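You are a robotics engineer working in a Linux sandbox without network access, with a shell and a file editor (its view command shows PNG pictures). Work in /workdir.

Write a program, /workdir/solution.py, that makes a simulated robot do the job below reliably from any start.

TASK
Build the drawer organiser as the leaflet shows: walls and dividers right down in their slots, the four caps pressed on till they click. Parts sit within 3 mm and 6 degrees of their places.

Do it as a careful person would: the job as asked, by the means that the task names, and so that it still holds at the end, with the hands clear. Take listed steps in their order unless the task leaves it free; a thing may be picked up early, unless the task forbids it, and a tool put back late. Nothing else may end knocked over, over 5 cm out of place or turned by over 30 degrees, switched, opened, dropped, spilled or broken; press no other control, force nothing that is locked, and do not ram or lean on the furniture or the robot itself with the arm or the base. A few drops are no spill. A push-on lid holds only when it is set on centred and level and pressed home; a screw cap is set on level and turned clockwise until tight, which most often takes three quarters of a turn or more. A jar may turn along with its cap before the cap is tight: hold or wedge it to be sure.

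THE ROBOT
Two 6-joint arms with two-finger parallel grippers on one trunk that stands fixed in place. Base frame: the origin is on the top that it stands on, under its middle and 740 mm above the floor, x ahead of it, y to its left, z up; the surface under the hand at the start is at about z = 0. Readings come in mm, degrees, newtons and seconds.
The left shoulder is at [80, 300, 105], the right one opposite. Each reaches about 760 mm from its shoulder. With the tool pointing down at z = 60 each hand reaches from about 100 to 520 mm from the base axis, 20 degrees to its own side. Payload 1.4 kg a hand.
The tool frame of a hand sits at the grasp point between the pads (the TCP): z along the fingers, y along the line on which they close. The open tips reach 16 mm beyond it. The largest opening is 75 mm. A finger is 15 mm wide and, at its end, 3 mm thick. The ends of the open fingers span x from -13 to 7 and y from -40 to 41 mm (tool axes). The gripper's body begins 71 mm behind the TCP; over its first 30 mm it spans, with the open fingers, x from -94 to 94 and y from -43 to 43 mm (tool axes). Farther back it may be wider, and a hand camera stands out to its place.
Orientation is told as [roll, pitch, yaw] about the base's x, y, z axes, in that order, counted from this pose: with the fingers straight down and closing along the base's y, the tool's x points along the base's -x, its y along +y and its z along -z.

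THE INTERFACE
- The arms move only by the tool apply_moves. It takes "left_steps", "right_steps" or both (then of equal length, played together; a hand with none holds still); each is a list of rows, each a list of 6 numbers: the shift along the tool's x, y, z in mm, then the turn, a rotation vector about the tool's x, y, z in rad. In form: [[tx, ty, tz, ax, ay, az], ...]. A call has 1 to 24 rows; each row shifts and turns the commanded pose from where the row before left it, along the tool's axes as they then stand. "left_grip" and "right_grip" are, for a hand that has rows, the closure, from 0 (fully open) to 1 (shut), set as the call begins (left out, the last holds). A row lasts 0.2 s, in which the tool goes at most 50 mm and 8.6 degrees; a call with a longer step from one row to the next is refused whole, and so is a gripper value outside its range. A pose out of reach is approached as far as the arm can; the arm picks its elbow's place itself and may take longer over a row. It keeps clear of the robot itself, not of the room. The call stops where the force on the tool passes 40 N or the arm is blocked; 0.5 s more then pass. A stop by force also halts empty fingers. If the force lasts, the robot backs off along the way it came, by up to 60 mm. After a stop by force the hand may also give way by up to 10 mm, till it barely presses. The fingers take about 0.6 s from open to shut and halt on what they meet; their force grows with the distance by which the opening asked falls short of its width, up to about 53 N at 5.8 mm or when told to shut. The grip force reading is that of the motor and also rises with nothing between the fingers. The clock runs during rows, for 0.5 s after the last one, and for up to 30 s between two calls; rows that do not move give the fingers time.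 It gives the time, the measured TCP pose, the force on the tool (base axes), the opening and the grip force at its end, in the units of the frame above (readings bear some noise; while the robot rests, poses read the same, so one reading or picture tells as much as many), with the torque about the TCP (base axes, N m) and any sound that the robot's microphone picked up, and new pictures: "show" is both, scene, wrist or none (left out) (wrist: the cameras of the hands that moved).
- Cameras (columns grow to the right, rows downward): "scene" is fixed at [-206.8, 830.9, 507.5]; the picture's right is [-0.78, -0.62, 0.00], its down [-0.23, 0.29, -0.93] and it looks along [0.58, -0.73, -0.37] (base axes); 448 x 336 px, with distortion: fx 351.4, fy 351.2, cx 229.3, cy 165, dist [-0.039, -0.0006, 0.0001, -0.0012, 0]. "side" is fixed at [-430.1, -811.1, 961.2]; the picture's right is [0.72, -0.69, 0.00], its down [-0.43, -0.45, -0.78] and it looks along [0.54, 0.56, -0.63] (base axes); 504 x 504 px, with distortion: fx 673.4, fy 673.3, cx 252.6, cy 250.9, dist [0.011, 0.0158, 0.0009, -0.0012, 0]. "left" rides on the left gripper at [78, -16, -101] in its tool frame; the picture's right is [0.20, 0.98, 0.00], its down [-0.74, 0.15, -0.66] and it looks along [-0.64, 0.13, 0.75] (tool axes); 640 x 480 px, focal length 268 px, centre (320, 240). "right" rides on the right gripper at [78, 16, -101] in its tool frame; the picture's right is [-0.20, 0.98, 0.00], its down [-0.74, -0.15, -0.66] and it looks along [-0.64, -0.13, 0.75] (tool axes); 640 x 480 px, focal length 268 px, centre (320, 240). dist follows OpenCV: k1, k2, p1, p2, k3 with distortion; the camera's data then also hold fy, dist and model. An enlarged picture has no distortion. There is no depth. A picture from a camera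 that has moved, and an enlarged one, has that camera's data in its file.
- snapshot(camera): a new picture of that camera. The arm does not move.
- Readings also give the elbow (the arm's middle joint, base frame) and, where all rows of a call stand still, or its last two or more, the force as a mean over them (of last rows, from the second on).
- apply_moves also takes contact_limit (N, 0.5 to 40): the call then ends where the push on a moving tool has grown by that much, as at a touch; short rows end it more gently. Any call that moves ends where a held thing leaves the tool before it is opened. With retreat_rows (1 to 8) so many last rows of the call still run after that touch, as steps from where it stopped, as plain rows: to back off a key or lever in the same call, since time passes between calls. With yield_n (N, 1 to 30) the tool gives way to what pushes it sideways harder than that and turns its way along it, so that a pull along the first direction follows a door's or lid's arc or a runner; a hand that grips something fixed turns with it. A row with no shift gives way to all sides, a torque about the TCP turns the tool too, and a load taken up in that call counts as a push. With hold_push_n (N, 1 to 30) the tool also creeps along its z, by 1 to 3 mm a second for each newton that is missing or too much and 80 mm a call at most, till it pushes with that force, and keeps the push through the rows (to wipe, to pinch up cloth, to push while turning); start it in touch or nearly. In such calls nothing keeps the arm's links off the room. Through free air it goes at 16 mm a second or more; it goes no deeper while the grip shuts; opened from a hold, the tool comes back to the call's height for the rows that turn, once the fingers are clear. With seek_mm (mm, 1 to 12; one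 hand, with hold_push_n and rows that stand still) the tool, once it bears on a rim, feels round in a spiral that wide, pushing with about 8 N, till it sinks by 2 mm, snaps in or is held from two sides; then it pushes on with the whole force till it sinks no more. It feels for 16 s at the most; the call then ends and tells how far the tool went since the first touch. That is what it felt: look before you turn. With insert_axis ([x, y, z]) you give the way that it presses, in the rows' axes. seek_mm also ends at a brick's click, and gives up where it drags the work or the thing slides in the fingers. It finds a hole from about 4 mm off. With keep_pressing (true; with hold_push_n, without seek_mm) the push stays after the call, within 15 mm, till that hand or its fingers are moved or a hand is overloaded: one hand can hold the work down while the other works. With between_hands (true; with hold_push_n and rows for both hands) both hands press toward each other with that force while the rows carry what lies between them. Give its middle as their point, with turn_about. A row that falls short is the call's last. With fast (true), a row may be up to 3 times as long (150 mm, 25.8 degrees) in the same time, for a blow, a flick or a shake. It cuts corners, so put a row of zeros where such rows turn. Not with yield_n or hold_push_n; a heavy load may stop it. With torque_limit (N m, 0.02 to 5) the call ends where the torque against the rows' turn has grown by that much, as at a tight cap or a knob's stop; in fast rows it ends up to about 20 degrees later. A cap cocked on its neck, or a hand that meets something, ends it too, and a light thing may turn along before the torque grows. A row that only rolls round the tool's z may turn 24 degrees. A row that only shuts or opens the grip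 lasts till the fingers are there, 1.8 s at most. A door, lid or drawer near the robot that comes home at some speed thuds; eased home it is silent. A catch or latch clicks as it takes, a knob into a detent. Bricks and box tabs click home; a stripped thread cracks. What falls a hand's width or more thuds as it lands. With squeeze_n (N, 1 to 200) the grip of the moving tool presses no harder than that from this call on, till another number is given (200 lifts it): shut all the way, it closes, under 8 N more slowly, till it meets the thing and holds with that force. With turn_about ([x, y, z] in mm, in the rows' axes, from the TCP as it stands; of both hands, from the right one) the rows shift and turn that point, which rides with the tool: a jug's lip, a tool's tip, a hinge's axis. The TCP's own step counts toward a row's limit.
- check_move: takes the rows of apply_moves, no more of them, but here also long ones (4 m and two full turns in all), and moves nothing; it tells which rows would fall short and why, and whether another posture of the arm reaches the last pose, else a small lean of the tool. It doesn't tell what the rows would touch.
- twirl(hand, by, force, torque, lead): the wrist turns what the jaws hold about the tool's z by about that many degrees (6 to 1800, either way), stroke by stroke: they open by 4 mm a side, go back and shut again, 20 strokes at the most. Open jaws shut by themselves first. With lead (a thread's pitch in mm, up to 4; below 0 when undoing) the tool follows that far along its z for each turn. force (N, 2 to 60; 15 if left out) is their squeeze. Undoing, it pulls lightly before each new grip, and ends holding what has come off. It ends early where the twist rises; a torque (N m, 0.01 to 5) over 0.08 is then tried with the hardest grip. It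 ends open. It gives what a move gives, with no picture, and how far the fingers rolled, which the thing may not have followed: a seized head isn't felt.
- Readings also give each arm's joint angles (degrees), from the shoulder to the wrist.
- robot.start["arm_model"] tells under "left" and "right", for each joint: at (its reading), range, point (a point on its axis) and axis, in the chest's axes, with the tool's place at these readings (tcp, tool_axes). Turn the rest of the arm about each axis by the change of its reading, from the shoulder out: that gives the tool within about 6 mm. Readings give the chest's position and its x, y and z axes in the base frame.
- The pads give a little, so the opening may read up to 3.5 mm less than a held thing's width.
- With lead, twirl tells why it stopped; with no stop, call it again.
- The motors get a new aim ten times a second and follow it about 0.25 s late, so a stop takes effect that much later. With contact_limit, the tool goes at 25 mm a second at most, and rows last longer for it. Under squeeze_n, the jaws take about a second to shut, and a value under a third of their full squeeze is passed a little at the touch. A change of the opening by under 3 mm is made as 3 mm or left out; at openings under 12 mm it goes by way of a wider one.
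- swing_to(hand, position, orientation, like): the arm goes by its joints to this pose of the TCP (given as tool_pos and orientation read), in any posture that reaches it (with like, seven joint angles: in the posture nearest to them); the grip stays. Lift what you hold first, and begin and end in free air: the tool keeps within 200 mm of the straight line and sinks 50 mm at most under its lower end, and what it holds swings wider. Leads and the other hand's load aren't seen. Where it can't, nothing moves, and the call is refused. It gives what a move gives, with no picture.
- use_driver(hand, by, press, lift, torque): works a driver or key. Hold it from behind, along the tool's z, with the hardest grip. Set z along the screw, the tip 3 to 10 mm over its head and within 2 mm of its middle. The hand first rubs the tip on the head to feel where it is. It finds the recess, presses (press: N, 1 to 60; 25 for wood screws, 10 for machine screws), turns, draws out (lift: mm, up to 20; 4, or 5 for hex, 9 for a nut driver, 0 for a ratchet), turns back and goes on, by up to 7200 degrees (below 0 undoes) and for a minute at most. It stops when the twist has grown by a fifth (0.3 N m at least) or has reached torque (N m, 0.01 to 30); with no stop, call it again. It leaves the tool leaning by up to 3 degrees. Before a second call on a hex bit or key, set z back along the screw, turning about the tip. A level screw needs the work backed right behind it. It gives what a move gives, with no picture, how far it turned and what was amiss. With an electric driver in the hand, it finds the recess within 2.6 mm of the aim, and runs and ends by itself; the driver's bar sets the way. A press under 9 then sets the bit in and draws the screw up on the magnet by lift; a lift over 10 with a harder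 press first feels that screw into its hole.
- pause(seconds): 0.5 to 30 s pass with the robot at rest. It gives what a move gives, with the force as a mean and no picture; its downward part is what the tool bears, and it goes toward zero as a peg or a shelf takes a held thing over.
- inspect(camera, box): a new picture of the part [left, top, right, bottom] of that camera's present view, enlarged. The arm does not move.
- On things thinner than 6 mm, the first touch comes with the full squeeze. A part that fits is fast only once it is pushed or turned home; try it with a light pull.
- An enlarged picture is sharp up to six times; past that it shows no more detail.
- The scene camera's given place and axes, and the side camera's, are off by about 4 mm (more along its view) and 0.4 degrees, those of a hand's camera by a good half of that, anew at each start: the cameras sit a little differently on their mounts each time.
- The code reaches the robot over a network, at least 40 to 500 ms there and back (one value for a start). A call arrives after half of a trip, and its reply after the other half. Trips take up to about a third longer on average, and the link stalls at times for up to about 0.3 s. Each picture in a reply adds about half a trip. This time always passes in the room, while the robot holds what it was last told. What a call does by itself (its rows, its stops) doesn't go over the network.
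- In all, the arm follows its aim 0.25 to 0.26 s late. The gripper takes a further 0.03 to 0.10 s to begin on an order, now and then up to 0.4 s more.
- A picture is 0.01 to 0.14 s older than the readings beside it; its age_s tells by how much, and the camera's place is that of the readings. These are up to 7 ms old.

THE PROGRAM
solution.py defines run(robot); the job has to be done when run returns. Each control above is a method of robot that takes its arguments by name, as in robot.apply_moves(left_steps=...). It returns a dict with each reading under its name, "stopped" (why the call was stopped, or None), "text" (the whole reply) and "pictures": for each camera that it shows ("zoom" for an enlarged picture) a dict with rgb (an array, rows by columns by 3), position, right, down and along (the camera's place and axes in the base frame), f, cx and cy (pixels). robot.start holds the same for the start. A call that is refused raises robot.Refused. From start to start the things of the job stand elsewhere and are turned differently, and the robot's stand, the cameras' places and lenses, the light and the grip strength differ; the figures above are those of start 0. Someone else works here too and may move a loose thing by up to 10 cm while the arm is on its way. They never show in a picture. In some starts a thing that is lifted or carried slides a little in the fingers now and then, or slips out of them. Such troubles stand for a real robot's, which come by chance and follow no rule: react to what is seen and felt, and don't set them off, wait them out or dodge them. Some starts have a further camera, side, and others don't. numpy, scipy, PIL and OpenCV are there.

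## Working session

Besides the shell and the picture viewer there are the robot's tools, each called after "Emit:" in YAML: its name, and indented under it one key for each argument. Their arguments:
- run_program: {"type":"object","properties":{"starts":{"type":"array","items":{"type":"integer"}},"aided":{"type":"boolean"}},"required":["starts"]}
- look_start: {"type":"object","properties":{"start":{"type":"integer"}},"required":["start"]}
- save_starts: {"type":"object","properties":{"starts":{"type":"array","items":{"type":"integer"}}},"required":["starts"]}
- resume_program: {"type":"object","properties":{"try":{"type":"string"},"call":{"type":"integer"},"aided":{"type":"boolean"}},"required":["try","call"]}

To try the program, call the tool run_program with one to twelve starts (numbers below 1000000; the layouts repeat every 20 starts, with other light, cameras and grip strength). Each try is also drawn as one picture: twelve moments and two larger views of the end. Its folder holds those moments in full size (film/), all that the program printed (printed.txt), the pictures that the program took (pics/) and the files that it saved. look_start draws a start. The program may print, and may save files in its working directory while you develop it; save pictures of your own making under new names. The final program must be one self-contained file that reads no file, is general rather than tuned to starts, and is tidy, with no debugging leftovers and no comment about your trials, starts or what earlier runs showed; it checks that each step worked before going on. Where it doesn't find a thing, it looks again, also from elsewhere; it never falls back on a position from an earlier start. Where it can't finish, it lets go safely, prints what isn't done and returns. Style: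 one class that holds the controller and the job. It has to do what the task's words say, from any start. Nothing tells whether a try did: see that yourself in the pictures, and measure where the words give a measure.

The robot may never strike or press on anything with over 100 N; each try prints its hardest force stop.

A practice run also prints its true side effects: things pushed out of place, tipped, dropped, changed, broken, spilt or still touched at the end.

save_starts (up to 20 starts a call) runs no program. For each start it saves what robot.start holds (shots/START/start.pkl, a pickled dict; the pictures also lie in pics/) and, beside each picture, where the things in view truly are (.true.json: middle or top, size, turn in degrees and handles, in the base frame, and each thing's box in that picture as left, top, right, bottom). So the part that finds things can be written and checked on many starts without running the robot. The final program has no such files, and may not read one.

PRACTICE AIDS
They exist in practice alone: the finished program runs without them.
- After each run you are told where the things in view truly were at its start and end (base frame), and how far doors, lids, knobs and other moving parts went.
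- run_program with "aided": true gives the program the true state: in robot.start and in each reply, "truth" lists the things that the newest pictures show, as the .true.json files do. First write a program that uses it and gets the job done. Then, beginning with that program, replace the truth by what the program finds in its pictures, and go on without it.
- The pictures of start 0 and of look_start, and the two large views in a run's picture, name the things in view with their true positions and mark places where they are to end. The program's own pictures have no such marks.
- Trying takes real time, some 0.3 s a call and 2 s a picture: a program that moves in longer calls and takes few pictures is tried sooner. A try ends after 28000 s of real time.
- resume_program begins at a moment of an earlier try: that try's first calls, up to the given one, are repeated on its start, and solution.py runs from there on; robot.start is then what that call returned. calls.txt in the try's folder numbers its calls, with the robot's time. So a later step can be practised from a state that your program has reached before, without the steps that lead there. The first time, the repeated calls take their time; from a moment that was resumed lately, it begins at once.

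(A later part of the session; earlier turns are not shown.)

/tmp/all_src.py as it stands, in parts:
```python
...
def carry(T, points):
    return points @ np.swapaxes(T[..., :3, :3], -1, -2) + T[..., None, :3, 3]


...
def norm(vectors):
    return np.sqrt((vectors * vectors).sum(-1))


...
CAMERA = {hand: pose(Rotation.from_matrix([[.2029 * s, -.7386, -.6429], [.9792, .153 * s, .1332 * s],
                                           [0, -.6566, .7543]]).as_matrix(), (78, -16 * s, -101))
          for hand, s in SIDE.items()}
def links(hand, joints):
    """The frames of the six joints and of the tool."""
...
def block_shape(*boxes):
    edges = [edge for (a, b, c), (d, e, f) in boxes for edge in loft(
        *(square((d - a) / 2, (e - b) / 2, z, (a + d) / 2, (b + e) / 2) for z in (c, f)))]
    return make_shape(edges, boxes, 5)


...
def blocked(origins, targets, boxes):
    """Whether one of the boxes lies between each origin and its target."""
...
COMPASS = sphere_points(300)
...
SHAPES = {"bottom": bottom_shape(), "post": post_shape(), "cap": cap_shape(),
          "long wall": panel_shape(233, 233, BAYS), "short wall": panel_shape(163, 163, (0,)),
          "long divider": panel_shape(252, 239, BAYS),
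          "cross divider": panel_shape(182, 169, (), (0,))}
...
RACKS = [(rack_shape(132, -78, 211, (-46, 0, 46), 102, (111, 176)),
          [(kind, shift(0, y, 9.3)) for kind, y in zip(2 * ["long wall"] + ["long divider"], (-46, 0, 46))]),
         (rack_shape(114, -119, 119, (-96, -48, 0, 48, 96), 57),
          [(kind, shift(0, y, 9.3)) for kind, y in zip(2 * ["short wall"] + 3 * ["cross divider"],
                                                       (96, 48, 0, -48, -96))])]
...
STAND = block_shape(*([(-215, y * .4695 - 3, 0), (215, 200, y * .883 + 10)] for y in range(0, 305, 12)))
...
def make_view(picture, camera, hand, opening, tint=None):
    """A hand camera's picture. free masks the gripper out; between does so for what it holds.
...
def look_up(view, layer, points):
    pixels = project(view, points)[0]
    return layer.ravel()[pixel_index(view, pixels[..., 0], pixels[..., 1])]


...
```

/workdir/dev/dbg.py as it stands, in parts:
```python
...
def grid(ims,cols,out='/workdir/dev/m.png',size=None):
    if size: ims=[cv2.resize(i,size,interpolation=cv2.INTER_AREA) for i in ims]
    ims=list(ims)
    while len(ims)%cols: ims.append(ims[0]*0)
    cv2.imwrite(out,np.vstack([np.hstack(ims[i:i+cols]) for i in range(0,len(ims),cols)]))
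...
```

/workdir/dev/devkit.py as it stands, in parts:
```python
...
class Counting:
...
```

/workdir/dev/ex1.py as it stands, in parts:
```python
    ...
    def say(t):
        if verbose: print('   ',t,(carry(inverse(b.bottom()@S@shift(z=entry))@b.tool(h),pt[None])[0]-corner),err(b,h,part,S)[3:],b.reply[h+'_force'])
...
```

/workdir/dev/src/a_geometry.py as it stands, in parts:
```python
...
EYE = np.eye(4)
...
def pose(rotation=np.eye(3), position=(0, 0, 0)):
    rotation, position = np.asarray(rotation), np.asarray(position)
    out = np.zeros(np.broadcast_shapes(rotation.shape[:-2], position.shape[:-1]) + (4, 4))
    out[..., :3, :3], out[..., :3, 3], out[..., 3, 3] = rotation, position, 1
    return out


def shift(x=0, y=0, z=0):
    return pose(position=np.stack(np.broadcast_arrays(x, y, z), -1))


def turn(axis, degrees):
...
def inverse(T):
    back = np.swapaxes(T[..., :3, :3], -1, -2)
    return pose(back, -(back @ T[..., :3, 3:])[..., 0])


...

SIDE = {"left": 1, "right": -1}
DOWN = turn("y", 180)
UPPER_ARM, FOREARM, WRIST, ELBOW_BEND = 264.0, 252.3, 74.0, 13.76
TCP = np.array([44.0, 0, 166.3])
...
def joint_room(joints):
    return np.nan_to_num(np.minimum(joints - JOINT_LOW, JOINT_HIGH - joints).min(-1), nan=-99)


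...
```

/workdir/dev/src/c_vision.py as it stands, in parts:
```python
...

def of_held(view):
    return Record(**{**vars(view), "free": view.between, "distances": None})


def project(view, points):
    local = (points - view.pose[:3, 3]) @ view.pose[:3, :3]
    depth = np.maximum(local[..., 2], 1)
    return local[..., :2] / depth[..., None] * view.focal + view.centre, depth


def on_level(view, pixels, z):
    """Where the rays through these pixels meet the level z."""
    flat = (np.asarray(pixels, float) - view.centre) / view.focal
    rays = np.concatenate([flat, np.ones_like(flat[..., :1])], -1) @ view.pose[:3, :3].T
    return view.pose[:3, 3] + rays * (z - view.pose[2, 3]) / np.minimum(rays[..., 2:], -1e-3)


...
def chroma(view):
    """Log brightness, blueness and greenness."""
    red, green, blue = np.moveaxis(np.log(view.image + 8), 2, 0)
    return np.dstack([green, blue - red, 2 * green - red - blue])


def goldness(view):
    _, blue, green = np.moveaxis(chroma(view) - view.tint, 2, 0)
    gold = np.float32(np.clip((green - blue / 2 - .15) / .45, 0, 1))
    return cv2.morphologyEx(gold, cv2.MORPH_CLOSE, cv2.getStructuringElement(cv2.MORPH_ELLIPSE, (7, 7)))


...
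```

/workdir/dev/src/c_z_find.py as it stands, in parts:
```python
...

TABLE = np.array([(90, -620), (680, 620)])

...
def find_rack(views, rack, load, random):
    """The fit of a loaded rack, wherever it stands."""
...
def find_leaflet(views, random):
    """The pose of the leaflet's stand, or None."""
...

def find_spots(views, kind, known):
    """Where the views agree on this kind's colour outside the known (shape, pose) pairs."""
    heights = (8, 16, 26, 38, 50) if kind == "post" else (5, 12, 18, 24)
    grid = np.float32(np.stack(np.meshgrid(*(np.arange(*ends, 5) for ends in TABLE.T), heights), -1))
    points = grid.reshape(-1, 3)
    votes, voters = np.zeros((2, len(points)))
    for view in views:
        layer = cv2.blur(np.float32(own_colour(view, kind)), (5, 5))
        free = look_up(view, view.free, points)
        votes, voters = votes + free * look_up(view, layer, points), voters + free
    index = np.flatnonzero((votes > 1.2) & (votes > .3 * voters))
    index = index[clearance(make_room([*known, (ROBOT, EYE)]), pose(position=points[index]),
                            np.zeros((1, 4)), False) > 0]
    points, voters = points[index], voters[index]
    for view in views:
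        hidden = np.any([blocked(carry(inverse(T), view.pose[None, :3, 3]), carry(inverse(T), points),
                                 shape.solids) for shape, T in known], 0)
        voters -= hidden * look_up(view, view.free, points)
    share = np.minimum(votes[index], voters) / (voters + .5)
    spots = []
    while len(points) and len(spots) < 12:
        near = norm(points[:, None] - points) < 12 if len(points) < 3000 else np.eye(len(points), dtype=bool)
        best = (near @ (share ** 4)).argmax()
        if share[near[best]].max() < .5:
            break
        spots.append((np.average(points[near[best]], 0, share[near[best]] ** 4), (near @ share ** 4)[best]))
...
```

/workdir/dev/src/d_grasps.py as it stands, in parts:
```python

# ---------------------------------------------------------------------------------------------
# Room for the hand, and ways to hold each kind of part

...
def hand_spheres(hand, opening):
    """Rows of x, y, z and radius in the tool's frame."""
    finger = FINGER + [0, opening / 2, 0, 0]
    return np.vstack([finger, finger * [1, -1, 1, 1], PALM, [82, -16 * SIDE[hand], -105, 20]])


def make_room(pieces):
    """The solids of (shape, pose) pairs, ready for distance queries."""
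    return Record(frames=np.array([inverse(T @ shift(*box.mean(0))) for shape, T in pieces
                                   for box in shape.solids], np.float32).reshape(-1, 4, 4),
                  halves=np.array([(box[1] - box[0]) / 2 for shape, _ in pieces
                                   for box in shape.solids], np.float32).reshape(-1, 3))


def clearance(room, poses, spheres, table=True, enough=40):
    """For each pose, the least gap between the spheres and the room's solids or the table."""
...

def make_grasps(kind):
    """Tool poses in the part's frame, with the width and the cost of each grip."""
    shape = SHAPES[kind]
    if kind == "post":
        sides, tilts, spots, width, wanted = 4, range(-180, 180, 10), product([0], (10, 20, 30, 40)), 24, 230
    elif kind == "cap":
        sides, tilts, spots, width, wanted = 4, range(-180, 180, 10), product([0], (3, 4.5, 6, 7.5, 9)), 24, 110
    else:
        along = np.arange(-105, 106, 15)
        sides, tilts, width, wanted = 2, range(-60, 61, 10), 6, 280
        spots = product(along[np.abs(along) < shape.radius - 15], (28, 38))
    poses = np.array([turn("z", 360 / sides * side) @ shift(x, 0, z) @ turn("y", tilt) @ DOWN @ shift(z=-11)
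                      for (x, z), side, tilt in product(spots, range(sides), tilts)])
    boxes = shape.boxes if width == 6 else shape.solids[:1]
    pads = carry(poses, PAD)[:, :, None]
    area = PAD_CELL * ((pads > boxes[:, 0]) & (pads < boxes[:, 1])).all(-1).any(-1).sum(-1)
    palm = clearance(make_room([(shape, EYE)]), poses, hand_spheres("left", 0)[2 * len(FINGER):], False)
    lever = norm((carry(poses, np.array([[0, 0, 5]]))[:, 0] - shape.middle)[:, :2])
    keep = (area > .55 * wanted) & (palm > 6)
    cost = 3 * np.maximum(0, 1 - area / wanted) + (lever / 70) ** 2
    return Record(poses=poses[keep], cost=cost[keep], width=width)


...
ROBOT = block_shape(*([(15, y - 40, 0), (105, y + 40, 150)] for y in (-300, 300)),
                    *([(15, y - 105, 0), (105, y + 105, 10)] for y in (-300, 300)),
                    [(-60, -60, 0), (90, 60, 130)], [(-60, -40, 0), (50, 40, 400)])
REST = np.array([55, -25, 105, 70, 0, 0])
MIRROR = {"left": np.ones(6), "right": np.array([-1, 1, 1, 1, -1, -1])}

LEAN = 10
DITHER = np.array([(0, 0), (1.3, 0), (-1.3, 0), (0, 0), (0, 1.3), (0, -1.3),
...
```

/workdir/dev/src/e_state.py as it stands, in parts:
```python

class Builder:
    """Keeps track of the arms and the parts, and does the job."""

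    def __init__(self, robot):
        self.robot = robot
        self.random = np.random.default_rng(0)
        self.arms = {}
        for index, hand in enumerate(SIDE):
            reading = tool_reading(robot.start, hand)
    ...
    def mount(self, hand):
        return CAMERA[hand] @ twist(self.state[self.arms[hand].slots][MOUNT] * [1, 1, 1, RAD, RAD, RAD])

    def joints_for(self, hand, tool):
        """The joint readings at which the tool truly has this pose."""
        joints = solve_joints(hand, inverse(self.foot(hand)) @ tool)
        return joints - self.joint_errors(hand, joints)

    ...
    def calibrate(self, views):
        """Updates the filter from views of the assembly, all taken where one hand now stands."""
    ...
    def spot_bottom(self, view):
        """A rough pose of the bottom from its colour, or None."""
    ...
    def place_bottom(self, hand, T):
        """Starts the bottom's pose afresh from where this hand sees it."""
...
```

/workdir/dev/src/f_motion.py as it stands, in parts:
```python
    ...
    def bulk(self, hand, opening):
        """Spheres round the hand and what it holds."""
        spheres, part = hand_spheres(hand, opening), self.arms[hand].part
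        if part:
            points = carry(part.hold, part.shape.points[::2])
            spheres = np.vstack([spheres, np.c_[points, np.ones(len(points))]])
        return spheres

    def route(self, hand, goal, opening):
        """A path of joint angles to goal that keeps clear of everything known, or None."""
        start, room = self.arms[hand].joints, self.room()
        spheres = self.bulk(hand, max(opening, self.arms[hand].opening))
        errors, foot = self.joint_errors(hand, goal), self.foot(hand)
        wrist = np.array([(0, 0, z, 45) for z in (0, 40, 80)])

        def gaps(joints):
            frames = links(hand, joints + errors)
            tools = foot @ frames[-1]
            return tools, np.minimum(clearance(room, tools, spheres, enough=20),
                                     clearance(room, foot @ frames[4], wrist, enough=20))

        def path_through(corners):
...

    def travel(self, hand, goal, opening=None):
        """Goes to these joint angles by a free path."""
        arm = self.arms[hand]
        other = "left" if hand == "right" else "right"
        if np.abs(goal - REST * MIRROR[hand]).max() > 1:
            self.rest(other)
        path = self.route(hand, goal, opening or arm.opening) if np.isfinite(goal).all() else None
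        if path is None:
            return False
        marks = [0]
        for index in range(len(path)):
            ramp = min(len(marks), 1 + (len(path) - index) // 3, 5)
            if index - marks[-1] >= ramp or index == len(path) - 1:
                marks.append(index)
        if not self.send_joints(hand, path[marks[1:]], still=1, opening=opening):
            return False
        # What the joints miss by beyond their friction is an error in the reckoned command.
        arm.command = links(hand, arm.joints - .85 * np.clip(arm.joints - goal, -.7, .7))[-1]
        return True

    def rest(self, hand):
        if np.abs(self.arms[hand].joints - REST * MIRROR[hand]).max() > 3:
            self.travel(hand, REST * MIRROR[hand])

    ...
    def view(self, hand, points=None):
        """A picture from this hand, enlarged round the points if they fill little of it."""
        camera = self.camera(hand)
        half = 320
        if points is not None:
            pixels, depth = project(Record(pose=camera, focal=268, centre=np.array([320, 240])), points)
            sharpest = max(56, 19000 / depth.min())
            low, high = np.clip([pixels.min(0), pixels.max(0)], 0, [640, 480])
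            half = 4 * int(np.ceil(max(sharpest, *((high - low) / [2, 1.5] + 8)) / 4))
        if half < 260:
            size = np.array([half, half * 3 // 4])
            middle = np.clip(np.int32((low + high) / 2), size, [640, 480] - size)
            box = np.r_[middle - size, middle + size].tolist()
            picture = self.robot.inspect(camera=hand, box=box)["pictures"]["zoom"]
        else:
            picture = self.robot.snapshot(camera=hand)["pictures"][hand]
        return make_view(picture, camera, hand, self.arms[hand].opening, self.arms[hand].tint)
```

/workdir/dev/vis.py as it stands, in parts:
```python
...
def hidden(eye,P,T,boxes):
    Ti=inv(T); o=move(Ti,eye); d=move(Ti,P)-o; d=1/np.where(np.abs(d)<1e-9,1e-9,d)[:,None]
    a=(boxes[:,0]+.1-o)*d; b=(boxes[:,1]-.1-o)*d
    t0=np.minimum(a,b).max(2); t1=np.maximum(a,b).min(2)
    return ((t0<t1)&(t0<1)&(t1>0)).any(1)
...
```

View /workdir/start0/pics/000_side.png

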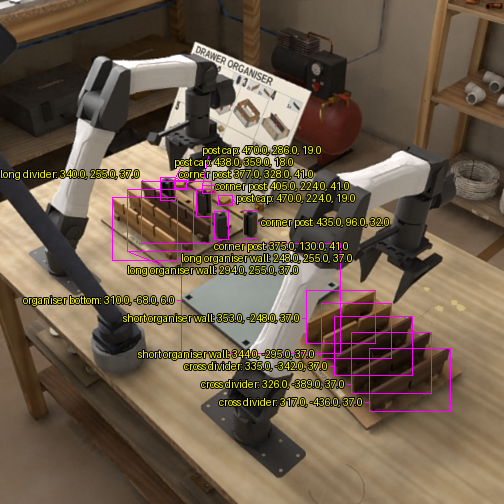

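```bash
cd /workdir; python3 - <<'E'
import json
for s in range(20):
    t=json.load(open(f'shots/{s}/pics/000_scene.true.json'))['things']
    if s==0: print(t[0]); print([x for x in t if 'post' in x['name']][0])
    print(s,' | '.join('%s %s y%s %s'%(x['name'][-4:],x['centre'],x['yaw'],{k:v for k,v in x.items() if k not in('name','centre','yaw','size','box','handles')} or '') for x in t if 'post' in x['name'] or 'bottom' in x['name']).replace(', ',','))
E
```

```text
{'name': 'organiser bottom', 'centre': [310.0, -68.0, 6.0], 'size': [270.0, 200.0, 12.0], 'yaw': -1.0, 'tilt': 0, 'foot_top_z': [0.0, 12.0], 'box': [227, 175, 330, 221]}
{'name': 'corner post', 'centre': [377.0, 328.0, 41.0], 'size': [24.0, 24.0, 64.0], 'yaw': -166.0, 'tilt': 0, 'foot_top_z': [9.0, 73.0], 'box': [163, 214, 177, 234]}
0 ttom [310.0,-68.0,6.0] y-1.0 {'tilt': 0,'foot_top_z': [0.0,12.0]} | post [377.0,328.0,41.0] y-166.0 {'tilt': 0,'foot_top_z': [9.0,73.0]} | post [435.0,96.0,32.0] y102.0 {'tilt': 0,'foot_top_z': [0.0,64.0]} | post [405.0,224.0,41.0] y-90.0 {'tilt': 0,'foot_top_z': [10.0,73.0]} | post [375.0,130.0,41.0] y-27.0 {'tilt': 0,'foot_top_z': [9.0,73.0]} |  cap [438.0,359.0,18.0] y39.0 {'tilt': 0,'foot_top_z': [9.0,26.0]} |  cap [470.0,286.0,19.0] y-90.0 {'tilt': 0,'foot_top_z': [10.0,27.0]} |  cap [470.0,224.0,19.0] y-90.0 {'tilt': 0,'foot_top_z': [10.0,27.0]}
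1 ttom [351.0,23.0,6.0] y-177.0 {'tilt': 0,'foot_top_z': [0.0,12.0]} | post [405.0,448.0,41.0] y-90.0 {'tilt': 0,'foot_top_z': [10.0,73.0]} | post [390.0,201.0,32.0] y-43.0 {'tilt': 0,'foot_top_z': [0.0,64.0]} | post [405.0,324.0,41.0] y-90.0 {'tilt': 0,'foot_top_z': [10.0,73.0]} | post [405.0,262.0,41.0] y-90.0 {'tilt': 0,'foot_top_z': [10.0,73.0]} |  cap [496.0,455.0,18.0] y-170.0 {'tilt': 4,'foot_top_z': [8.0,27.0]} |  cap [431.0,376.0,18.0] y86.0 {'tilt': 0,'foot_top_z': [9.0,26.0]} |  cap [470.0,324.0,19.0] y-90.0 {'tilt': 0,'foot_top_z': [10.0,27.0]}
2 ttom [325.0,47.0,6.0] y91.0 {'tilt': 0,'foot_top_z': [0.0,12.0]} | post [405.0,448.0,41.0] y-90.0 {'tilt': 0,'foot_top_z': [10.0,73.0]} | post [470.0,234.0,41.0] y-148.0 {'tilt': 2,'foot_top_z': [9.0,74.0]} | post [369.0,308.0,38.0] y-5.0 {'tilt': 38,'foot_top_z': [4.0,72.0]} | post [384.0,166.0,24.0] y30.0 {'tilt': 90,'foot_top_z': [12.0,36.0]} |  cap [470.0,448.0,19.0] y-90.0 {'tilt': 0,'foot_top_z': [10.0,27.0]} |  cap [446.0,361.0,17.0] y33.0 {'tilt': 42,'foot_top_z': [3.0,32.0]} |  cap [494.0,306.0,17.0] y55.0 {'tilt': 42,'foot_top_z': [3.0,32.0]}
3 ttom [360.0,-50.0,6.0] y-90.0 {'tilt': 0,'foot_top_z': [0.0,12.0]} | post [398.0,350.0,41.0] y-93.0 {'tilt': 0,'foot_top_z': [10.0,73.0]} | post [524.0,85.0,32.0] y-73.0 {'tilt': 0,'foot_top_z': [0.0,64.0]} | post [392.0,226.0,41.0] y-93.0 {'tilt': 0,'foot_top_z': [10.0,73.0]} | post [389.0,164.0,41.0] y-93.0 {'tilt': 0,'foot_top_z': [10.0,73.0]} |  cap [463.0,347.0,19.0] y-93.0 {'tilt': 0,'foot_top_z': [10.0,27.0]} |  cap [434.0,277.0,18.0] y-80.0 {'tilt': 4,'foot_top_z': [8.0,27.0]} |  cap [481.0,227.0,17.0] y2.0 {'tilt': 42,'foot_top_z': [3.0,32.0]}
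4 ttom [371.0,-158.0,6.0] y-1.0 {'tilt': 0,'foot_top_z': [0.0,12.0]} | post [355.0,248.0,41.0] y-90.0 {'tilt': 0,'foot_top_z': [10.0,73.0]} | post [355.0,186.0,41.0] y-90.0 {'tilt': 0,'foot_top_z': [10.0,73.0]} | post [393.0,7.0,18.0] y29.0 {'tilt': 100,'foot_top_z': [0.0,37.0]} | post [319.0,56.0,37.0] y90.0 {'tilt': 38,'foot_top_z': [5.0,70.0]} |  cap [451.0,240.0,18.0] y85.0 {'tilt': 0,'foot_top_z': [9.0,26.0]} |  cap [420.0,186.0,19.0] y-90.0 {'tilt': 0,'foot_top_z': [10.0,27.0]} |  cap [383.0,136.0,18.0] y122.0 {'tilt': 4,'foot_top_z': [8.0,27.0]}
5 ttom [393.0,20.0,6.0] y-176.0 {'tilt': 0,'foot_top_z': [0.0,12.0]} | post [405.0,448.0,41.0] y-90.0 {'tilt': 0,'foot_top_z': [10.0,73.0]} | post [405.0,386.0,41.0] y-90.0 {'tilt': 0,'foot_top_z': [10.0,73.0]} | post [443.0,232.0,41.0] y159.0 {'tilt': 0,'foot_top_z': [9.0,73.0]} | post [438.0,280.0,41.0] y-21.0 {'tilt': 0,'foot_top_z': [9.0,73.0]} |  cap [470.0,448.0,19.0] y-90.0 {'tilt': 0,'foot_top_z': [10.0,27.0]} |  cap [501.0,386.0,18.0] y59.0 {'tilt': 0,'foot_top_z': [9.0,26.0]} |  cap [527.0,277.0,15.0] y97.0 {'tilt': 121,'foot_top_z': [0.0,29.0]}
6 ttom [355.0,-167.0,6.0] y3.0 {'tilt': 0,'foot_top_z': [0.0,12.0]} | post [405.0,248.0,41.0] y-90.0 {'tilt': 0,'foot_top_z': [10.0,73.0]} | post [405.0,186.0,41.0] y-90.0 {'tilt': 0,'foot_top_z': [10.0,73.0]} | post [365.0,93.0,21.0] y18.0 {'tilt': 90,'foot_top_z': [9.0,33.0]} | post [455.0,-7.0,12.0] y60.0 {'tilt': 90,'foot_top_z': [0.0,24.0]} |  cap [470.0,248.0,19.0] y-90.0 {'tilt': 0,'foot_top_z': [10.0,27.0]} |  cap [433.0,146.0,17.0] y-8.0 {'tilt': 42,'foot_top_z': [3.0,32.0]} |  cap [470.0,124.0,19.0] y-90.0 {'tilt': 0,'foot_top_z': [10.0,27.0]}
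7 ttom [440.0,56.0,6.0] y89.0 {'tilt': 0,'foot_top_z': [0.0,12.0]} | post [405.0,448.0,41.0] y-90.0 {'tilt': 0,'foot_top_z': [10.0,73.0]} | post [405.0,386.0,41.0] y-90.0 {'tilt': 0,'foot_top_z': [10.0,73.0]} | post [405.0,324.0,41.0] y-90.0 {'tilt': 0,'foot_top_z': [10.0,73.0]} | post [405.0,262.0,41.0] y-90.0 {'tilt': 0,'foot_top_z': [10.0,73.0]} |  cap [451.0,465.0,18.0] y60.0 {'tilt': 7,'foot_top_z': [8.0,28.0]} |  cap [500.0,370.0,18.0] y-62.0 {'tilt': 0,'foot_top_z': [9.0,26.0]} |  cap [470.0,324.0,19.0] y-90.0 {'tilt': 0,'foot_top_z': [10.0,27.0]}
8 ttom [374.0,-148.0,6.0] y-172.0 {'tilt': 0,'foot_top_z': [0.0,12.0]} | post [405.0,298.0,41.0] y-90.0 {'tilt': 0,'foot_top_z': [10.0,73.0]} | post [535.0,49.0,32.0] y177.0 {'tilt': 0,'foot_top_z': [0.0,64.0]} | post [372.0,183.0,41.0] y11.0 {'tilt': 0,'foot_top_z': [9.0,73.0]} | post [377.0,127.0,41.0] y93.0 {'tilt': 0,'foot_top_z': [9.0,73.0]} |  cap [502.0,299.0,18.0] y73.0 {'tilt': 0,'foot_top_z': [9.0,26.0]} |  cap [431.0,241.0,17.0] y69.0 {'tilt': 42,'foot_top_z': [3.0,32.0]} |  cap [470.0,174.0,19.0] y-90.0 {'tilt': 0,'foot_top_z': [10.0,27.0]}
9 ttom [325.0,-61.0,6.0] y-92.0 {'tilt': 0,'foot_top_z': [0.0,12.0]} | post [372.0,363.0,41.0] y8.0 {'tilt': 0,'foot_top_z': [9.0,73.0]} | post [405.0,286.0,41.0] y-90.0 {'tilt': 0,'foot_top_z': [10.0,73.0]} | post [405.0,224.0,41.0] y-90.0 {'tilt': 0,'foot_top_z': [10.0,73.0]} | post [462.0,67.0,12.0] y39.0 {'tilt': 90,'foot_top_z': [0.0,24.0]} |  cap [470.0,348.0,19.0] y-90.0 {'tilt': 0,'foot_top_z': [10.0,27.0]} |  cap [470.0,286.0,19.0] y-90.0 {'tilt': 0,'foot_top_z': [10.0,27.0]} |  cap [470.0,224.0,19.0] y-90.0 {'tilt': 0,'foot_top_z': [10.0,27.0]}
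10 ttom [334.0,-109.0,6.0] y-169.0 {'tilt': 0,'foot_top_z': [0.0,12.0]} | post [369.0,274.0,21.0] y-28.0 {'tilt': 90,'foot_top_z': [9.0,33.0]} | post [430.0,31.0,19.0] y-79.0 {'tilt': 76,'foot_top_z': [-2.0,40.0]} | post [405.0,174.0,41.0] y-90.0 {'tilt': 0,'foot_top_z': [10.0,73.0]} | post [382.0,81.0,41.0] y82.0 {'tilt': 0,'foot_top_z': [9.0,73.0]} |  cap [524.0,273.0,9.0] y-179.0 {'tilt': 180,'foot_top_z': [0.0,17.0]} |  cap [382.0,235.0,17.0] y-31.0 {'tilt': 42,'foot_top_z': [3.0,32.0]} |  cap [470.0,174.0,19.0] y-90.0 {'tilt': 0,'foot_top_z': [10.0,27.0]}
11 ttom [322.0,-5.0,6.0] y83.0 {'tilt': 0,'foot_top_z': [0.0,12.0]} | post [405.0,398.0,41.0] y-90.0 {'tilt': 0,'foot_top_z': [10.0,73.0]} | post [443.0,154.0,32.0] y-71.0 {'tilt': 0,'foot_top_z': [0.0,64.0]} | post [369.0,247.0,25.0] y-25.0 {'tilt': 90,'foot_top_z': [9.0,41.0]} | post [371.0,191.0,21.0] y-22.0 {'tilt': 90,'foot_top_z': [9.0,33.0]} |  cap [470.0,398.0,19.0] y-90.0 {'tilt': 0,'foot_top_z': [10.0,27.0]} |  cap [470.0,336.0,19.0] y-90.0 {'tilt': 0,'foot_top_z': [10.0,27.0]} |  cap [497.0,259.0,18.0] y69.0 {'tilt': 4,'foot_top_z': [8.0,27.0]}
12 ttom [281.0,-25.0,6.0] y-173.0 {'tilt': 0,'foot_top_z': [0.0,12.0]} | post [315.0,336.0,41.0] y-30.0 {'tilt': 0,'foot_top_z': [9.0,73.0]} | post [379.0,334.0,33.0] y-86.0 {'tilt': 72,'foot_top_z': [12.0,54.0]} | post [349.0,274.0,41.0] y-87.0 {'tilt': 0,'foot_top_z': [10.0,73.0]} | post [352.0,212.0,41.0] y-87.0 {'tilt': 0,'foot_top_z': [10.0,73.0]} |  cap [435.0,393.0,18.0] y96.0 {'tilt': 0,'foot_top_z': [9.0,26.0]} |  cap [411.0,339.0,19.0] y-89.0 {'tilt': 0,'foot_top_z': [10.0,27.0]} |  cap [414.0,278.0,19.0] y-87.0 {'tilt': 0,'foot_top_z': [10.0,27.0]}
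13 ttom [400.0,18.0,6.0] y10.0 {'tilt': 0,'foot_top_z': [0.0,12.0]} | post [361.0,406.0,41.0] y-95.0 {'tilt': 0,'foot_top_z': [10.0,73.0]} | post [355.0,344.0,41.0] y-95.0 {'tilt': 0,'foot_top_z': [10.0,73.0]} | post [350.0,282.0,41.0] y-95.0 {'tilt': 0,'foot_top_z': [10.0,73.0]} | post [368.0,231.0,41.0] y-120.0 {'tilt': 2,'foot_top_z': [9.0,74.0]} |  cap [401.0,404.0,18.0] y66.0 {'tilt': 4,'foot_top_z': [8.0,27.0]} |  cap [420.0,338.0,19.0] y-95.0 {'tilt': 0,'foot_top_z': [10.0,27.0]} |  cap [414.0,277.0,19.0] y-95.0 {'tilt': 0,'foot_top_z': [10.0,27.0]}
14 ttom [427.0,-179.0,6.0] y0.0 {'tilt': 0,'foot_top_z': [0.0,12.0]} | post [405.0,248.0,41.0] y-90.0 {'tilt': 0,'foot_top_z': [10.0,73.0]} | post [571.0,19.0,32.0] y106.0 {'tilt': 0,'foot_top_z': [0.0,64.0]} | post [405.0,124.0,41.0] y-90.0 {'tilt': 0,'foot_top_z': [10.0,73.0]} | post [369.0,48.0,37.0] y-1.0 {'tilt': 38,'foot_top_z': [4.0,70.0]} |  cap [470.0,248.0,19.0] y-90.0 {'tilt': 0,'foot_top_z': [10.0,27.0]} |  cap [470.0,186.0,19.0] y-90.0 {'tilt': 0,'foot_top_z': [10.0,27.0]} |  cap [470.0,124.0,19.0] y-90.0 {'tilt': 0,'foot_top_z': [10.0,27.0]}
15 ttom [326.0,-23.0,6.0] y174.0 {'tilt': 0,'foot_top_z': [0.0,12.0]} | post [405.0,348.0,41.0] y-90.0 {'tilt': 0,'foot_top_z': [10.0,73.0]} | post [405.0,286.0,41.0] y-90.0 {'tilt': 0,'foot_top_z': [10.0,73.0]} | post [381.0,208.0,41.0] y127.0 {'tilt': 2,'foot_top_z': [9.0,74.0]} | post [442.0,137.0,41.0] y-105.0 {'tilt': 0,'foot_top_z': [9.0,73.0]} |  cap [470.0,348.0,19.0] y-90.0 {'tilt': 0,'foot_top_z': [10.0,27.0]} |  cap [470.0,286.0,19.0] y-90.0 {'tilt': 0,'foot_top_z': [10.0,27.0]} |  cap [493.0,193.0,17.0] y-90.0 {'tilt': 42,'foot_top_z': [3.0,32.0]}
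16 ttom [339.0,-3.0,6.0] y-84.0 {'tilt': 0,'foot_top_z': [0.0,12.0]} | post [429.0,404.0,41.0] y19.0 {'tilt': 2,'foot_top_z': [9.0,74.0]} | post [405.0,336.0,41.0] y-90.0 {'tilt': 0,'foot_top_z': [10.0,73.0]} | post [448.0,140.0,12.0] y46.0 {'tilt': 90,'foot_top_z': [0.0,24.0]} | post [369.0,241.0,21.0] y16.0 {'tilt': 90,'foot_top_z': [9.0,33.0]} |  cap [500.0,398.0,18.0] y-64.0 {'tilt': 0,'foot_top_z': [9.0,26.0]} |  cap [503.0,343.0,18.0] y-54.0 {'tilt': 0,'foot_top_z': [9.0,26.0]} |  cap [495.0,203.0,18.0] y-116.0 {'tilt': 4,'foot_top_z': [8.0,27.0]}
17 ttom [437.0,53.0,6.0] y177.0 {'tilt': 0,'foot_top_z': [0.0,12.0]} | post [466.0,458.0,30.0] y-91.0 {'tilt': 90,'foot_top_z': [18.0,42.0]} | post [516.0,203.0,32.0] y68.0 {'tilt': 0,'foot_top_z': [0.0,64.0]} | post [405.0,324.0,41.0] y-90.0 {'tilt': 0,'foot_top_z': [10.0,73.0]} | post [371.0,193.0,12.0] y-56.0 {'tilt': 90,'foot_top_z': [0.0,24.0]} |  cap [378.0,449.0,18.0] y-76.0 {'tilt': 3,'foot_top_z': [8.0,27.0]} |  cap [430.0,395.0,17.0] y106.0 {'tilt': 42,'foot_top_z': [3.0,32.0]} |  cap [470.0,324.0,19.0] y-90.0 {'tilt': 0,'foot_top_z': [10.0,27.0]}
18 ttom [443.0,-26.0,6.0] y-179.0 {'tilt': 0,'foot_top_z': [0.0,12.0]} | post [443.0,407.0,41.0] y-141.0 {'tilt': 3,'foot_top_z': [9.0,74.0]} | post [514.0,143.0,32.0] y84.0 {'tilt': 0,'foot_top_z': [0.0,64.0]} | post [452.0,153.0,12.0] y91.0 {'tilt': 90,'foot_top_z': [0.0,24.0]} | post [379.0,217.0,41.0] y92.0 {'tilt': 0,'foot_top_z': [9.0,73.0]} |  cap [493.0,408.0,17.0] y-2.0 {'tilt': 42,'foot_top_z': [3.0,32.0]} |  cap [446.0,341.0,17.0] y12.0 {'tilt': 42,'foot_top_z': [3.0,32.0]} |  cap [521.0,299.0,14.0] y-93.0 {'tilt': 138,'foot_top_z': [0.0,29.0]}
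19 ttom [403.0,51.0,6.0] y170.0 {'tilt': 0,'foot_top_z': [0.0,12.0]} | post [439.0,447.0,33.0] y179.0 {'tilt': 72,'foot_top_z': [12.0,55.0]} | post [593.0,212.0,32.0] y-44.0 {'tilt': 0,'foot_top_z': [0.0,64.0]} | post [439.0,241.0,30.0] y51.0 {'tilt': 80,'foot_top_z': [8.0,52.0]} | post [466.0,189.0,12.0] y-165.0 {'tilt': 90,'foot_top_z': [0.0,24.0]} |  cap [471.0,448.0,19.0] y-91.0 {'tilt': 0,'foot_top_z': [10.0,27.0]} |  cap [470.0,386.0,19.0] y-90.0 {'tilt': 0,'foot_top_z': [10.0,27.0]} |  cap [470.0,324.0,19.0] y-90.0 {'tilt': 0,'foot_top_z': [10.0,27.0]}
```

```bash
cd /workdir/dev; export OMP_NUM_THREADS=1 OPENBLAS_NUM_THREADS=1; cat > t3.py <<'E'
from dbg import *
Q=[[35,-8,85,75,-28,105],[10,-8,85,75,-28,105],[-20,3,78,70,-30,102],[-42,10,76,78,-20,105],[-45,-15,110,78,0,0],[-70,0,75,76,42,-102],[-28,-10,82,80,33,-95],[55,-25,105,70,0,0],[0,-20,95,75,0,0],[25,-20,95,75,0,0],[-15,-20,90,70,0,0],[5,-10,82,80,33,-95]]
ims=[]
for q in Q:
    T=links('left',q)[-1]; C=T@CAMERA['left']; S=hand_spheres('left',0); P=carry(T,S[:,:3])
    v=make_view(dict(rgb=np.zeros((480,640,3)),f=268,cx=320,cy=240),C,'left',0)
    X,Y=np.meshgrid(np.arange(0,800,5),np.arange(700,-700,-5)); G=np.dstack([X,Y,0*X+20]); m=look_up(v,v.free,G)*(norm(G-C[:3,3])<520)
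    im=np.uint8(np.dstack([m*200]*3)); cv2.rectangle(im,(30,30),(130,250),(0,0,255)); cv2.circle(im,(int(C[0,3]/5),int((700-C[1,3])/5)),3,(0,255,0),-1); ims.append(im)
    print(q,'tcp',T[:3,3].round(),'cam',C[:3,3].round(),'low',(P[:,2]-S[:,3]).min().round(),'xmax',(P[:,0]+S[:,3]).max().round())
grid(ims,6)
E
python3 t3.py
```

```text
[35, -8, 85, 75, -28, 105] tcp [383. 385. 308.] cam [370. 357. 433.] low 286.0 xmax 396.0
[10, -8, 85, 75, -28, 105] tcp [388. 240. 308.] cam [365. 221. 433.] low 286.0 xmax 399.0
[-20, 3, 78, 70, -30, 102] tcp [366.  60. 299.] cam [332.  59. 423.] low 275.0 xmax 423.0
[-42, 10, 76, 78, -20, 105] tcp [275. -24. 238.] cam [254. -49. 362.] low 220.0 xmax 363.0
[-45, -15, 110, 78, 0, 0] tcp [192. 168. 155.] cam [117. 220. 245.] low 138.0 xmax 284.0
[-70, 0, 75, 76, 42, -102] tcp [308.  38. 347.] cam [279.  93. 460.] low 304.0 xmax 323.0
[-28, -10, 82, 80, 33, -95] tcp [368. 280. 332.] cam [313. 322. 441.] low 307.0 xmax 380.0
[55, -25, 105, 70, 0, 0] tcp [187. 481. 216.] cam [132. 375. 264.] low 200.0 xmax 250.0
[0, -20, 95, 75, 0, 0] tcp [293. 300. 244.] cam [175. 284. 293.] low 228.0 xmax 358.0
[25, -20, 95, 75, 0, 0] tcp [271. 398. 244.] cam [171. 334. 293.] low 228.0 xmax 336.0
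[-15, -20, 90, 70, 0, 0] tcp [311. 233. 281.] cam [187. 249. 308.] low 266.0 xmax 361.0
[5, -10, 82, 80, 33, -95] tcp [329. 451. 332.] cam [260. 457. 441.] low 307.0 xmax 368.0
```

View /workdir/dev/m.png

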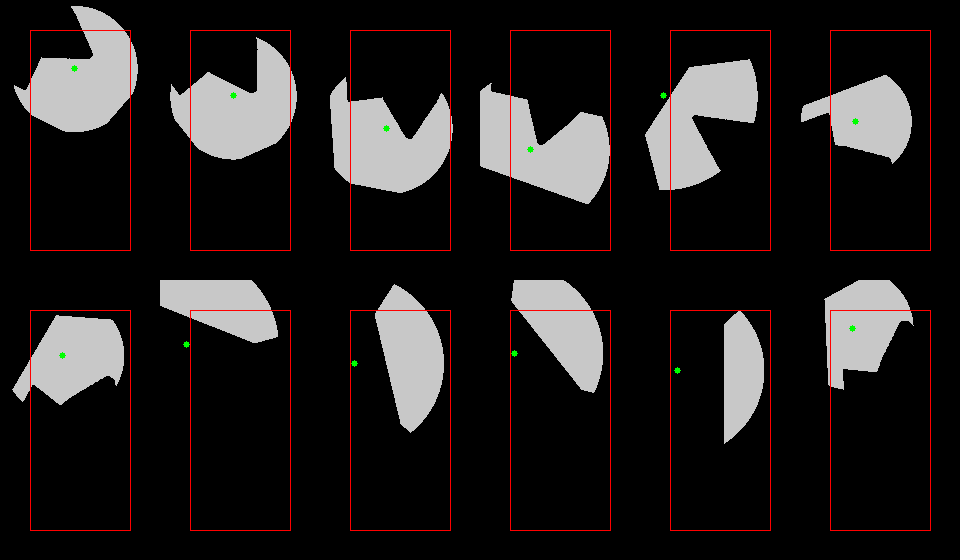

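```bash
cd /workdir/dev; python3 - <<'E'
import re
p='src/d_grasps.py'; s=open(p).read()
s=s.replace('''def make_grasps(kind):''','''def hidden(room, eyes, targets):
    """Whether one of the room's solids lies between each eye and its target."""
    out = np.zeros(np.broadcast_shapes(eyes.shape, targets.shape)[:-1], bool)
    for frame, half in zip(room.frames, room.halves):
        out |= blocked(carry(frame, eyes), carry(frame, targets), np.array([[-half, half]]))
    return out


def sphere_gaps(fixed, poses, spheres):
    """For each pose, the least gap between the spheres, moved by it, and the fixed ones."""
    fixed, spheres, gaps = np.float32(fixed), np.float32(spheres), [np.zeros(0)]
    for first in range(0, len(poses), 200):
        centres = carry(np.float32(poses[first:first + 200]), spheres[:, :3])
        squares = ((centres ** 2).sum(-1)[..., None] + (fixed[:, :3] ** 2).sum(-1)
                   - 2 * centres @ fixed[:, :3].T)
        gaps.append((np.sqrt(np.abs(squares)) - spheres[:, 3:] - fixed[:, 3]).min((1, 2)))
    return np.concatenate(gaps)


def make_grasps(kind):''')
s=s.replace('''LEAN = 10''','''# Joint angles of the left arm from which it sees the middle of the table, and all of its half.
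CALIBRATION_POSES = np.array([(-20, 3, 78, 70, -30, 102), (-42, 10, 76, 78, -20, 105),
                              (-45, -15, 110, 78, 0, 0), (-70, 0, 75, 76, 42, -102),
                              (-28, -10, 82, 80, 33, -95)])
OVERVIEW_POSES = np.array([(5, -10, 82, 80, 33, -95), (-28, -10, 82, 80, 33, -95),
                           (-20, 3, 78, 70, -30, 102), (10, -8, 85, 75, -28, 105),
                           (35, -8, 85, 75, -28, 105)])
CLUTTER = block_shape([(120, -700, 0), (800, 700, 76)])

LEAN = 10''')
open(p,'w').write(s)

p='src/f_motion.py'; s=open(p).read()
s=s.replace('''    def route(self, hand, goal, opening):
        """A path of joint angles to goal that keeps clear of everything known, or None."""
        start, room = self.arms[hand].joints, self.room()
''','''    def body(self, hand):
        """Spheres round this arm's links and hand as they stand."""
        frames = self.frames(hand)
        corners = np.array([frame[:3, 3] for frame in frames[1:5]])
        bones = np.linspace(corners[:-1], corners[1:], 7).reshape(-1, 3)
        spheres = self.bulk(hand, self.arms[hand].opening)
        return np.vstack([np.c_[bones, np.full(len(bones), 42)],
                          np.c_[carry(frames[-1], spheres[:, :3]), spheres[:, 3]]])

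    def route(self, hand, goal, opening):
        """A path of joint angles to goal that keeps clear of everything known, or None."""
        start, room, other = self.arms[hand].joints, self.room(), self.body(OTHER[hand])
''')
s=s.replace('''            return tools, np.minimum(clearance(room, tools, spheres, enough=20),
                                     clearance(room, foot @ frames[4], wrist, enough=20))
''','''            return tools, np.min([clearance(room, tools, spheres, enough=20),
                                  clearance(room, foot @ frames[4], wrist, enough=20),
                                  sphere_gaps(other, tools, spheres)], 0)
''')
s=s.replace('''    def travel(self, hand, goal, opening=None):
        """Goes to these joint angles by a free path."""
        arm = self.arms[hand]
        other = "left" if hand == "right" else "right"
        if np.abs(goal - REST * MIRROR[hand]).max() > 1:
            self.rest(other)
''','''    def travel(self, hand, goal, opening=None):
        """Goes to these joint angles by a free path; the other arm makes way if it is empty."""
        arm = self.arms[hand]
        if np.abs(goal - REST * MIRROR[hand]).max() > 1 and not self.arms[OTHER[hand]].part:
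            self.rest(OTHER[hand])
''')
i=s.index('''    # -----------------------------------------------------------------------------------------
    # Looking''')
look=s[i:]; s=s[:i].rstrip()+'\n'
open(p,'w').write(s)
look=look.replace('''        return make_view(picture, camera, hand, self.arms[hand].opening, self.arms[hand].tint)
''','''        view = make_view(picture, camera, hand, self.arms[hand].opening, self.arms[hand].tint)
        arms = np.vstack([self.body(hand)[:14], self.body(OTHER[hand])])
        mask_out(view, arms, np.inf if points is None else depth.mean() - 10)
        return view

    def vantage(self, hand, target, others=()):
        """Joint angles with a clear view of target, from another side than the other views."""
        def spin(axis, low, high):
            return turn(axis, self.random.uniform(low, high, 2500))

        cameras = (shift(*target) @ spin("z", -180, 180) @ spin("y", 10, 55)
                   @ shift(z=self.random.uniform(160, 300, 2500)) @ spin("z", -180, 180)
                   @ DOWN @ spin("x", -32, -12) @ spin("y", -25, 25))
        tools = cameras @ inverse(self.mount(hand))
        joints = self.joints_for(hand, tools)
        keep = (joint_room(joints) > 8) & (tools[:, 2, 3] > 105) & (tools[:, 2, 2] < -.4)
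        room = self.room()
        keep[keep] = clearance(room, tools[keep], self.bulk(hand, 0)) > 22
        joints, eyes = joints[keep], cameras[keep, :3, 3]
        spots = target + [(0, 0, 14), (9, 9, 0), (9, -9, 0), (-9, 9, 0), (-9, -9, 0)]
        ways = (eyes - target) / norm(eyes - target)[:, None]
        cost = (norm(eyes - target) / 100 + norm(joints - self.arms[hand].joints) / 120
                + hidden(self.room(*self.near(target, 25)), eyes[:, None], spots).sum(1))
        for view in others:
            way = view.pose[:3, 3] - target
            cost += 10 * np.maximum(ways @ way / norm(way) - .6, 0)
        return joints[cost.argmin()] if len(cost) else np.full(6, np.nan)

    def near(self, point, distance):
        return [part for part in self.parts if part.state == "loose"
                and norm(carry(part.pose, part.shape.middle[None])[0] - point) < distance]

    def look_at(self, target, radius, count=2):
        """Close views of a ball round target from several sides."""
        views, hands = [], sorted(SIDE, key=lambda hand: -target[1] * SIDE[hand])
        for hand in hands * count:
            while len(views) < count and self.travel(hand, self.vantage(hand, target, views), 0):
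                views.append(self.view(hand, target + radius * COMPASS))
        return views

    # -----------------------------------------------------------------------------------------
    # Finding things

    def get_bearings(self):
        """Finds the bottom, and from views of it each arm's errors and each camera's tint."""
        self.fixtures, found = [(CLUTTER, EYE)], False
        for hand, arm in self.arms.items():
            tints, matches = [], 0
            for index, joints in enumerate(np.tile(CALIBRATION_POSES, (2, 1))):
                if index >= len(CALIBRATION_POSES) and matches >= 4:
                    break
                if not self.travel(hand, joints * MIRROR[hand], 0):
                    continue
                view = self.view(hand)
                tints.append(table_colours(view))
                rough = None if found else self.spot_bottom(view)
                if rough is not None:
                    self.place_bottom(hand, rough)
                if (found or rough is not None) and self.calibrate([view])[1]:
                    found, matches = True, matches + 1
            if matches < 2:
                raise Stuck("the bottom was not found")
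            arm.tint = np.median(np.vstack(tints), 0)

    def look_round(self):
        return [self.view(hand) for hand, joints in product(SIDE, OVERVIEW_POSES)
                if self.travel(hand, joints * MIRROR[hand], 0)]

    def find_racks(self, views):
        """Finds the racks with their panels, and the leaflet."""
        self.fixtures = []
        for rack, load in RACKS:
            fit = find_rack(views, rack, load, self.random)
            say("rack", fit.quality, fit.pose[:3, 3])
            self.fixtures.append((rack, fit.pose))
            self.parts += [make_part(kind, fit.pose @ T) for kind, T in load]
        leaflet = find_leaflet(views, self.random)
        if leaflet is not None:
            self.fixtures.append((STAND, leaflet))
'''
)
open('src/g_look.py','w').write('\n'+look)

p='src/a_geometry.py'; s=open(p).read()
s=s.replace('''SIDE = {"left": 1, "right": -1}
''','''SIDE = {"left": 1, "right": -1}
OTHER = {"left": "right", "right": "left"}
''')
open(p,'w').write(s)

p='src/c_vision.py'; s=open(p).read()
s=s.replace('''def of_held(view):''','''def mask_out(view, spheres, limit):
    """Masks the spheres that are nearer than limit."""
    pixels, depths = project(view, spheres[:, :3])
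    for pixel, depth, radius in zip(pixels, depths, spheres[:, 3]):
        if 1.5 * radius < depth < limit and norm(pixel - view.centre) < 3 * view.focal:
            for mask in (view.free, view.between):
                cv2.circle(mask, np.int32(pixel).tolist(), int((radius + 1) * view.focal / depth), 0, -1)


def of_held(view):''')
s=s.replace('''def goldness(view):''','''def table_colours(view):
    ground = on_level(view, np.dstack(np.meshgrid(range(0, 640, 4), range(0, 480, 4))), 0)
    return chroma(view)[::4, ::4][(view.free[::4, ::4] > 0)
                                  & (np.abs(ground[..., :2] - [350, 0]) < [250, 500]).all(-1)]


def goldness(view):''')
open(p,'w').write(s)

p='src/e_state.py'; s=open(p).read()
s=s.replace('''class Builder:''','''
class Stuck(Exception):
    """The job cannot go on."""


def make_part(kind, T):
    """state is loose, held, placed or lost; hold is the part's pose in the tool's frame."""
    return Record(kind=kind, shape=SHAPES[kind], pose=T, state="loose", hold=None, place=None)


class Builder:''')
open(p,'w').write(s)

p='src/c_z_find.py'; s=open(p).read()
s=s.replace('TABLE = np.array([(90, -620), (680, 620)])','TABLE = np.array([(130, -620), (680, 620)])')
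s=s.replace('''    index = index[clearance(make_room([*known, (ROBOT, EYE)]), pose(position=points[index]),
                            np.zeros((1, 4)), False) > 0]''','''    index = index[clearance(room, pose(position=points[index]), np.zeros((1, 4)), False) > 0]''')
s=s.replace('''        hidden = np.any([blocked(carry(inverse(T), view.pose[None, :3, 3]), carry(inverse(T), points),
                                 shape.solids) for shape, T in known], 0)
        voters -= hidden * look_up(view, view.free, points)''','''        voters -= hidden(room, view.pose[None, :3, 3], points) * look_up(view, view.free, points)''')
s=s.replace('''def find_spots(views, kind, known):
    """Where the views agree on this kind's colour outside the known (shape, pose) pairs."""''','''def find_spots(views, kind, room):
    """Where the views agree on this kind's colour outside the room's solids; best first."""''')
open(p,'w').write(s)
E
cat > ex3.py <<'E'
def pack(v): return Record(**{**vars(v),'image':np.float16(v.image),'distances':None})
def run(robot):
    b=Builder(Counting(robot)); t0=time.process_time()
    b.get_bearings(); V=b.look_round(); t1=time.process_time(); b.find_racks(V); out=[]
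    for kind in ('post','cap'):
        sp=find_spots(V,kind,b.room()); say(kind,np.array([w for p,w in sp]))
        for p,w in sp[:7 if kind=='post' else 5]:
            vs=b.look_at(p,55 if kind=='post' else 32); out.append((kind,p,w,[pack(v) for v in vs]))
    say('cpu',t1-t0,time.process_time()-t1,'views',[len(o[3]) for o in out])
    pickle.dump(dict(V=[pack(v) for v in V],out=out,state={k:v for k,v in b.__dict__.items() if k not in('robot','reply')},truth=robot.start['truth']),open('data.pkl','wb'))
E
./build.sh ex3.py; grep -n "spot_bottom" -A22 src/e_state.py | head -5; df -h /workdir | tail -1
```

```text
1356 ../solution.py
128:    def spot_bottom(self, view):
129-        """A rough pose of the bottom from its colour, or None."""
130-        colours = chroma(view)
131-        ground = on_level(view, np.dstack(np.meshgrid(range(640), range(480))), 12)
132-        area = (view.free > 0) & (np.abs(ground[..., :2] - [380, -50]) < [280, 380]).all(-1)
/dev/vda        252G  2.6G   79G   4% /
```

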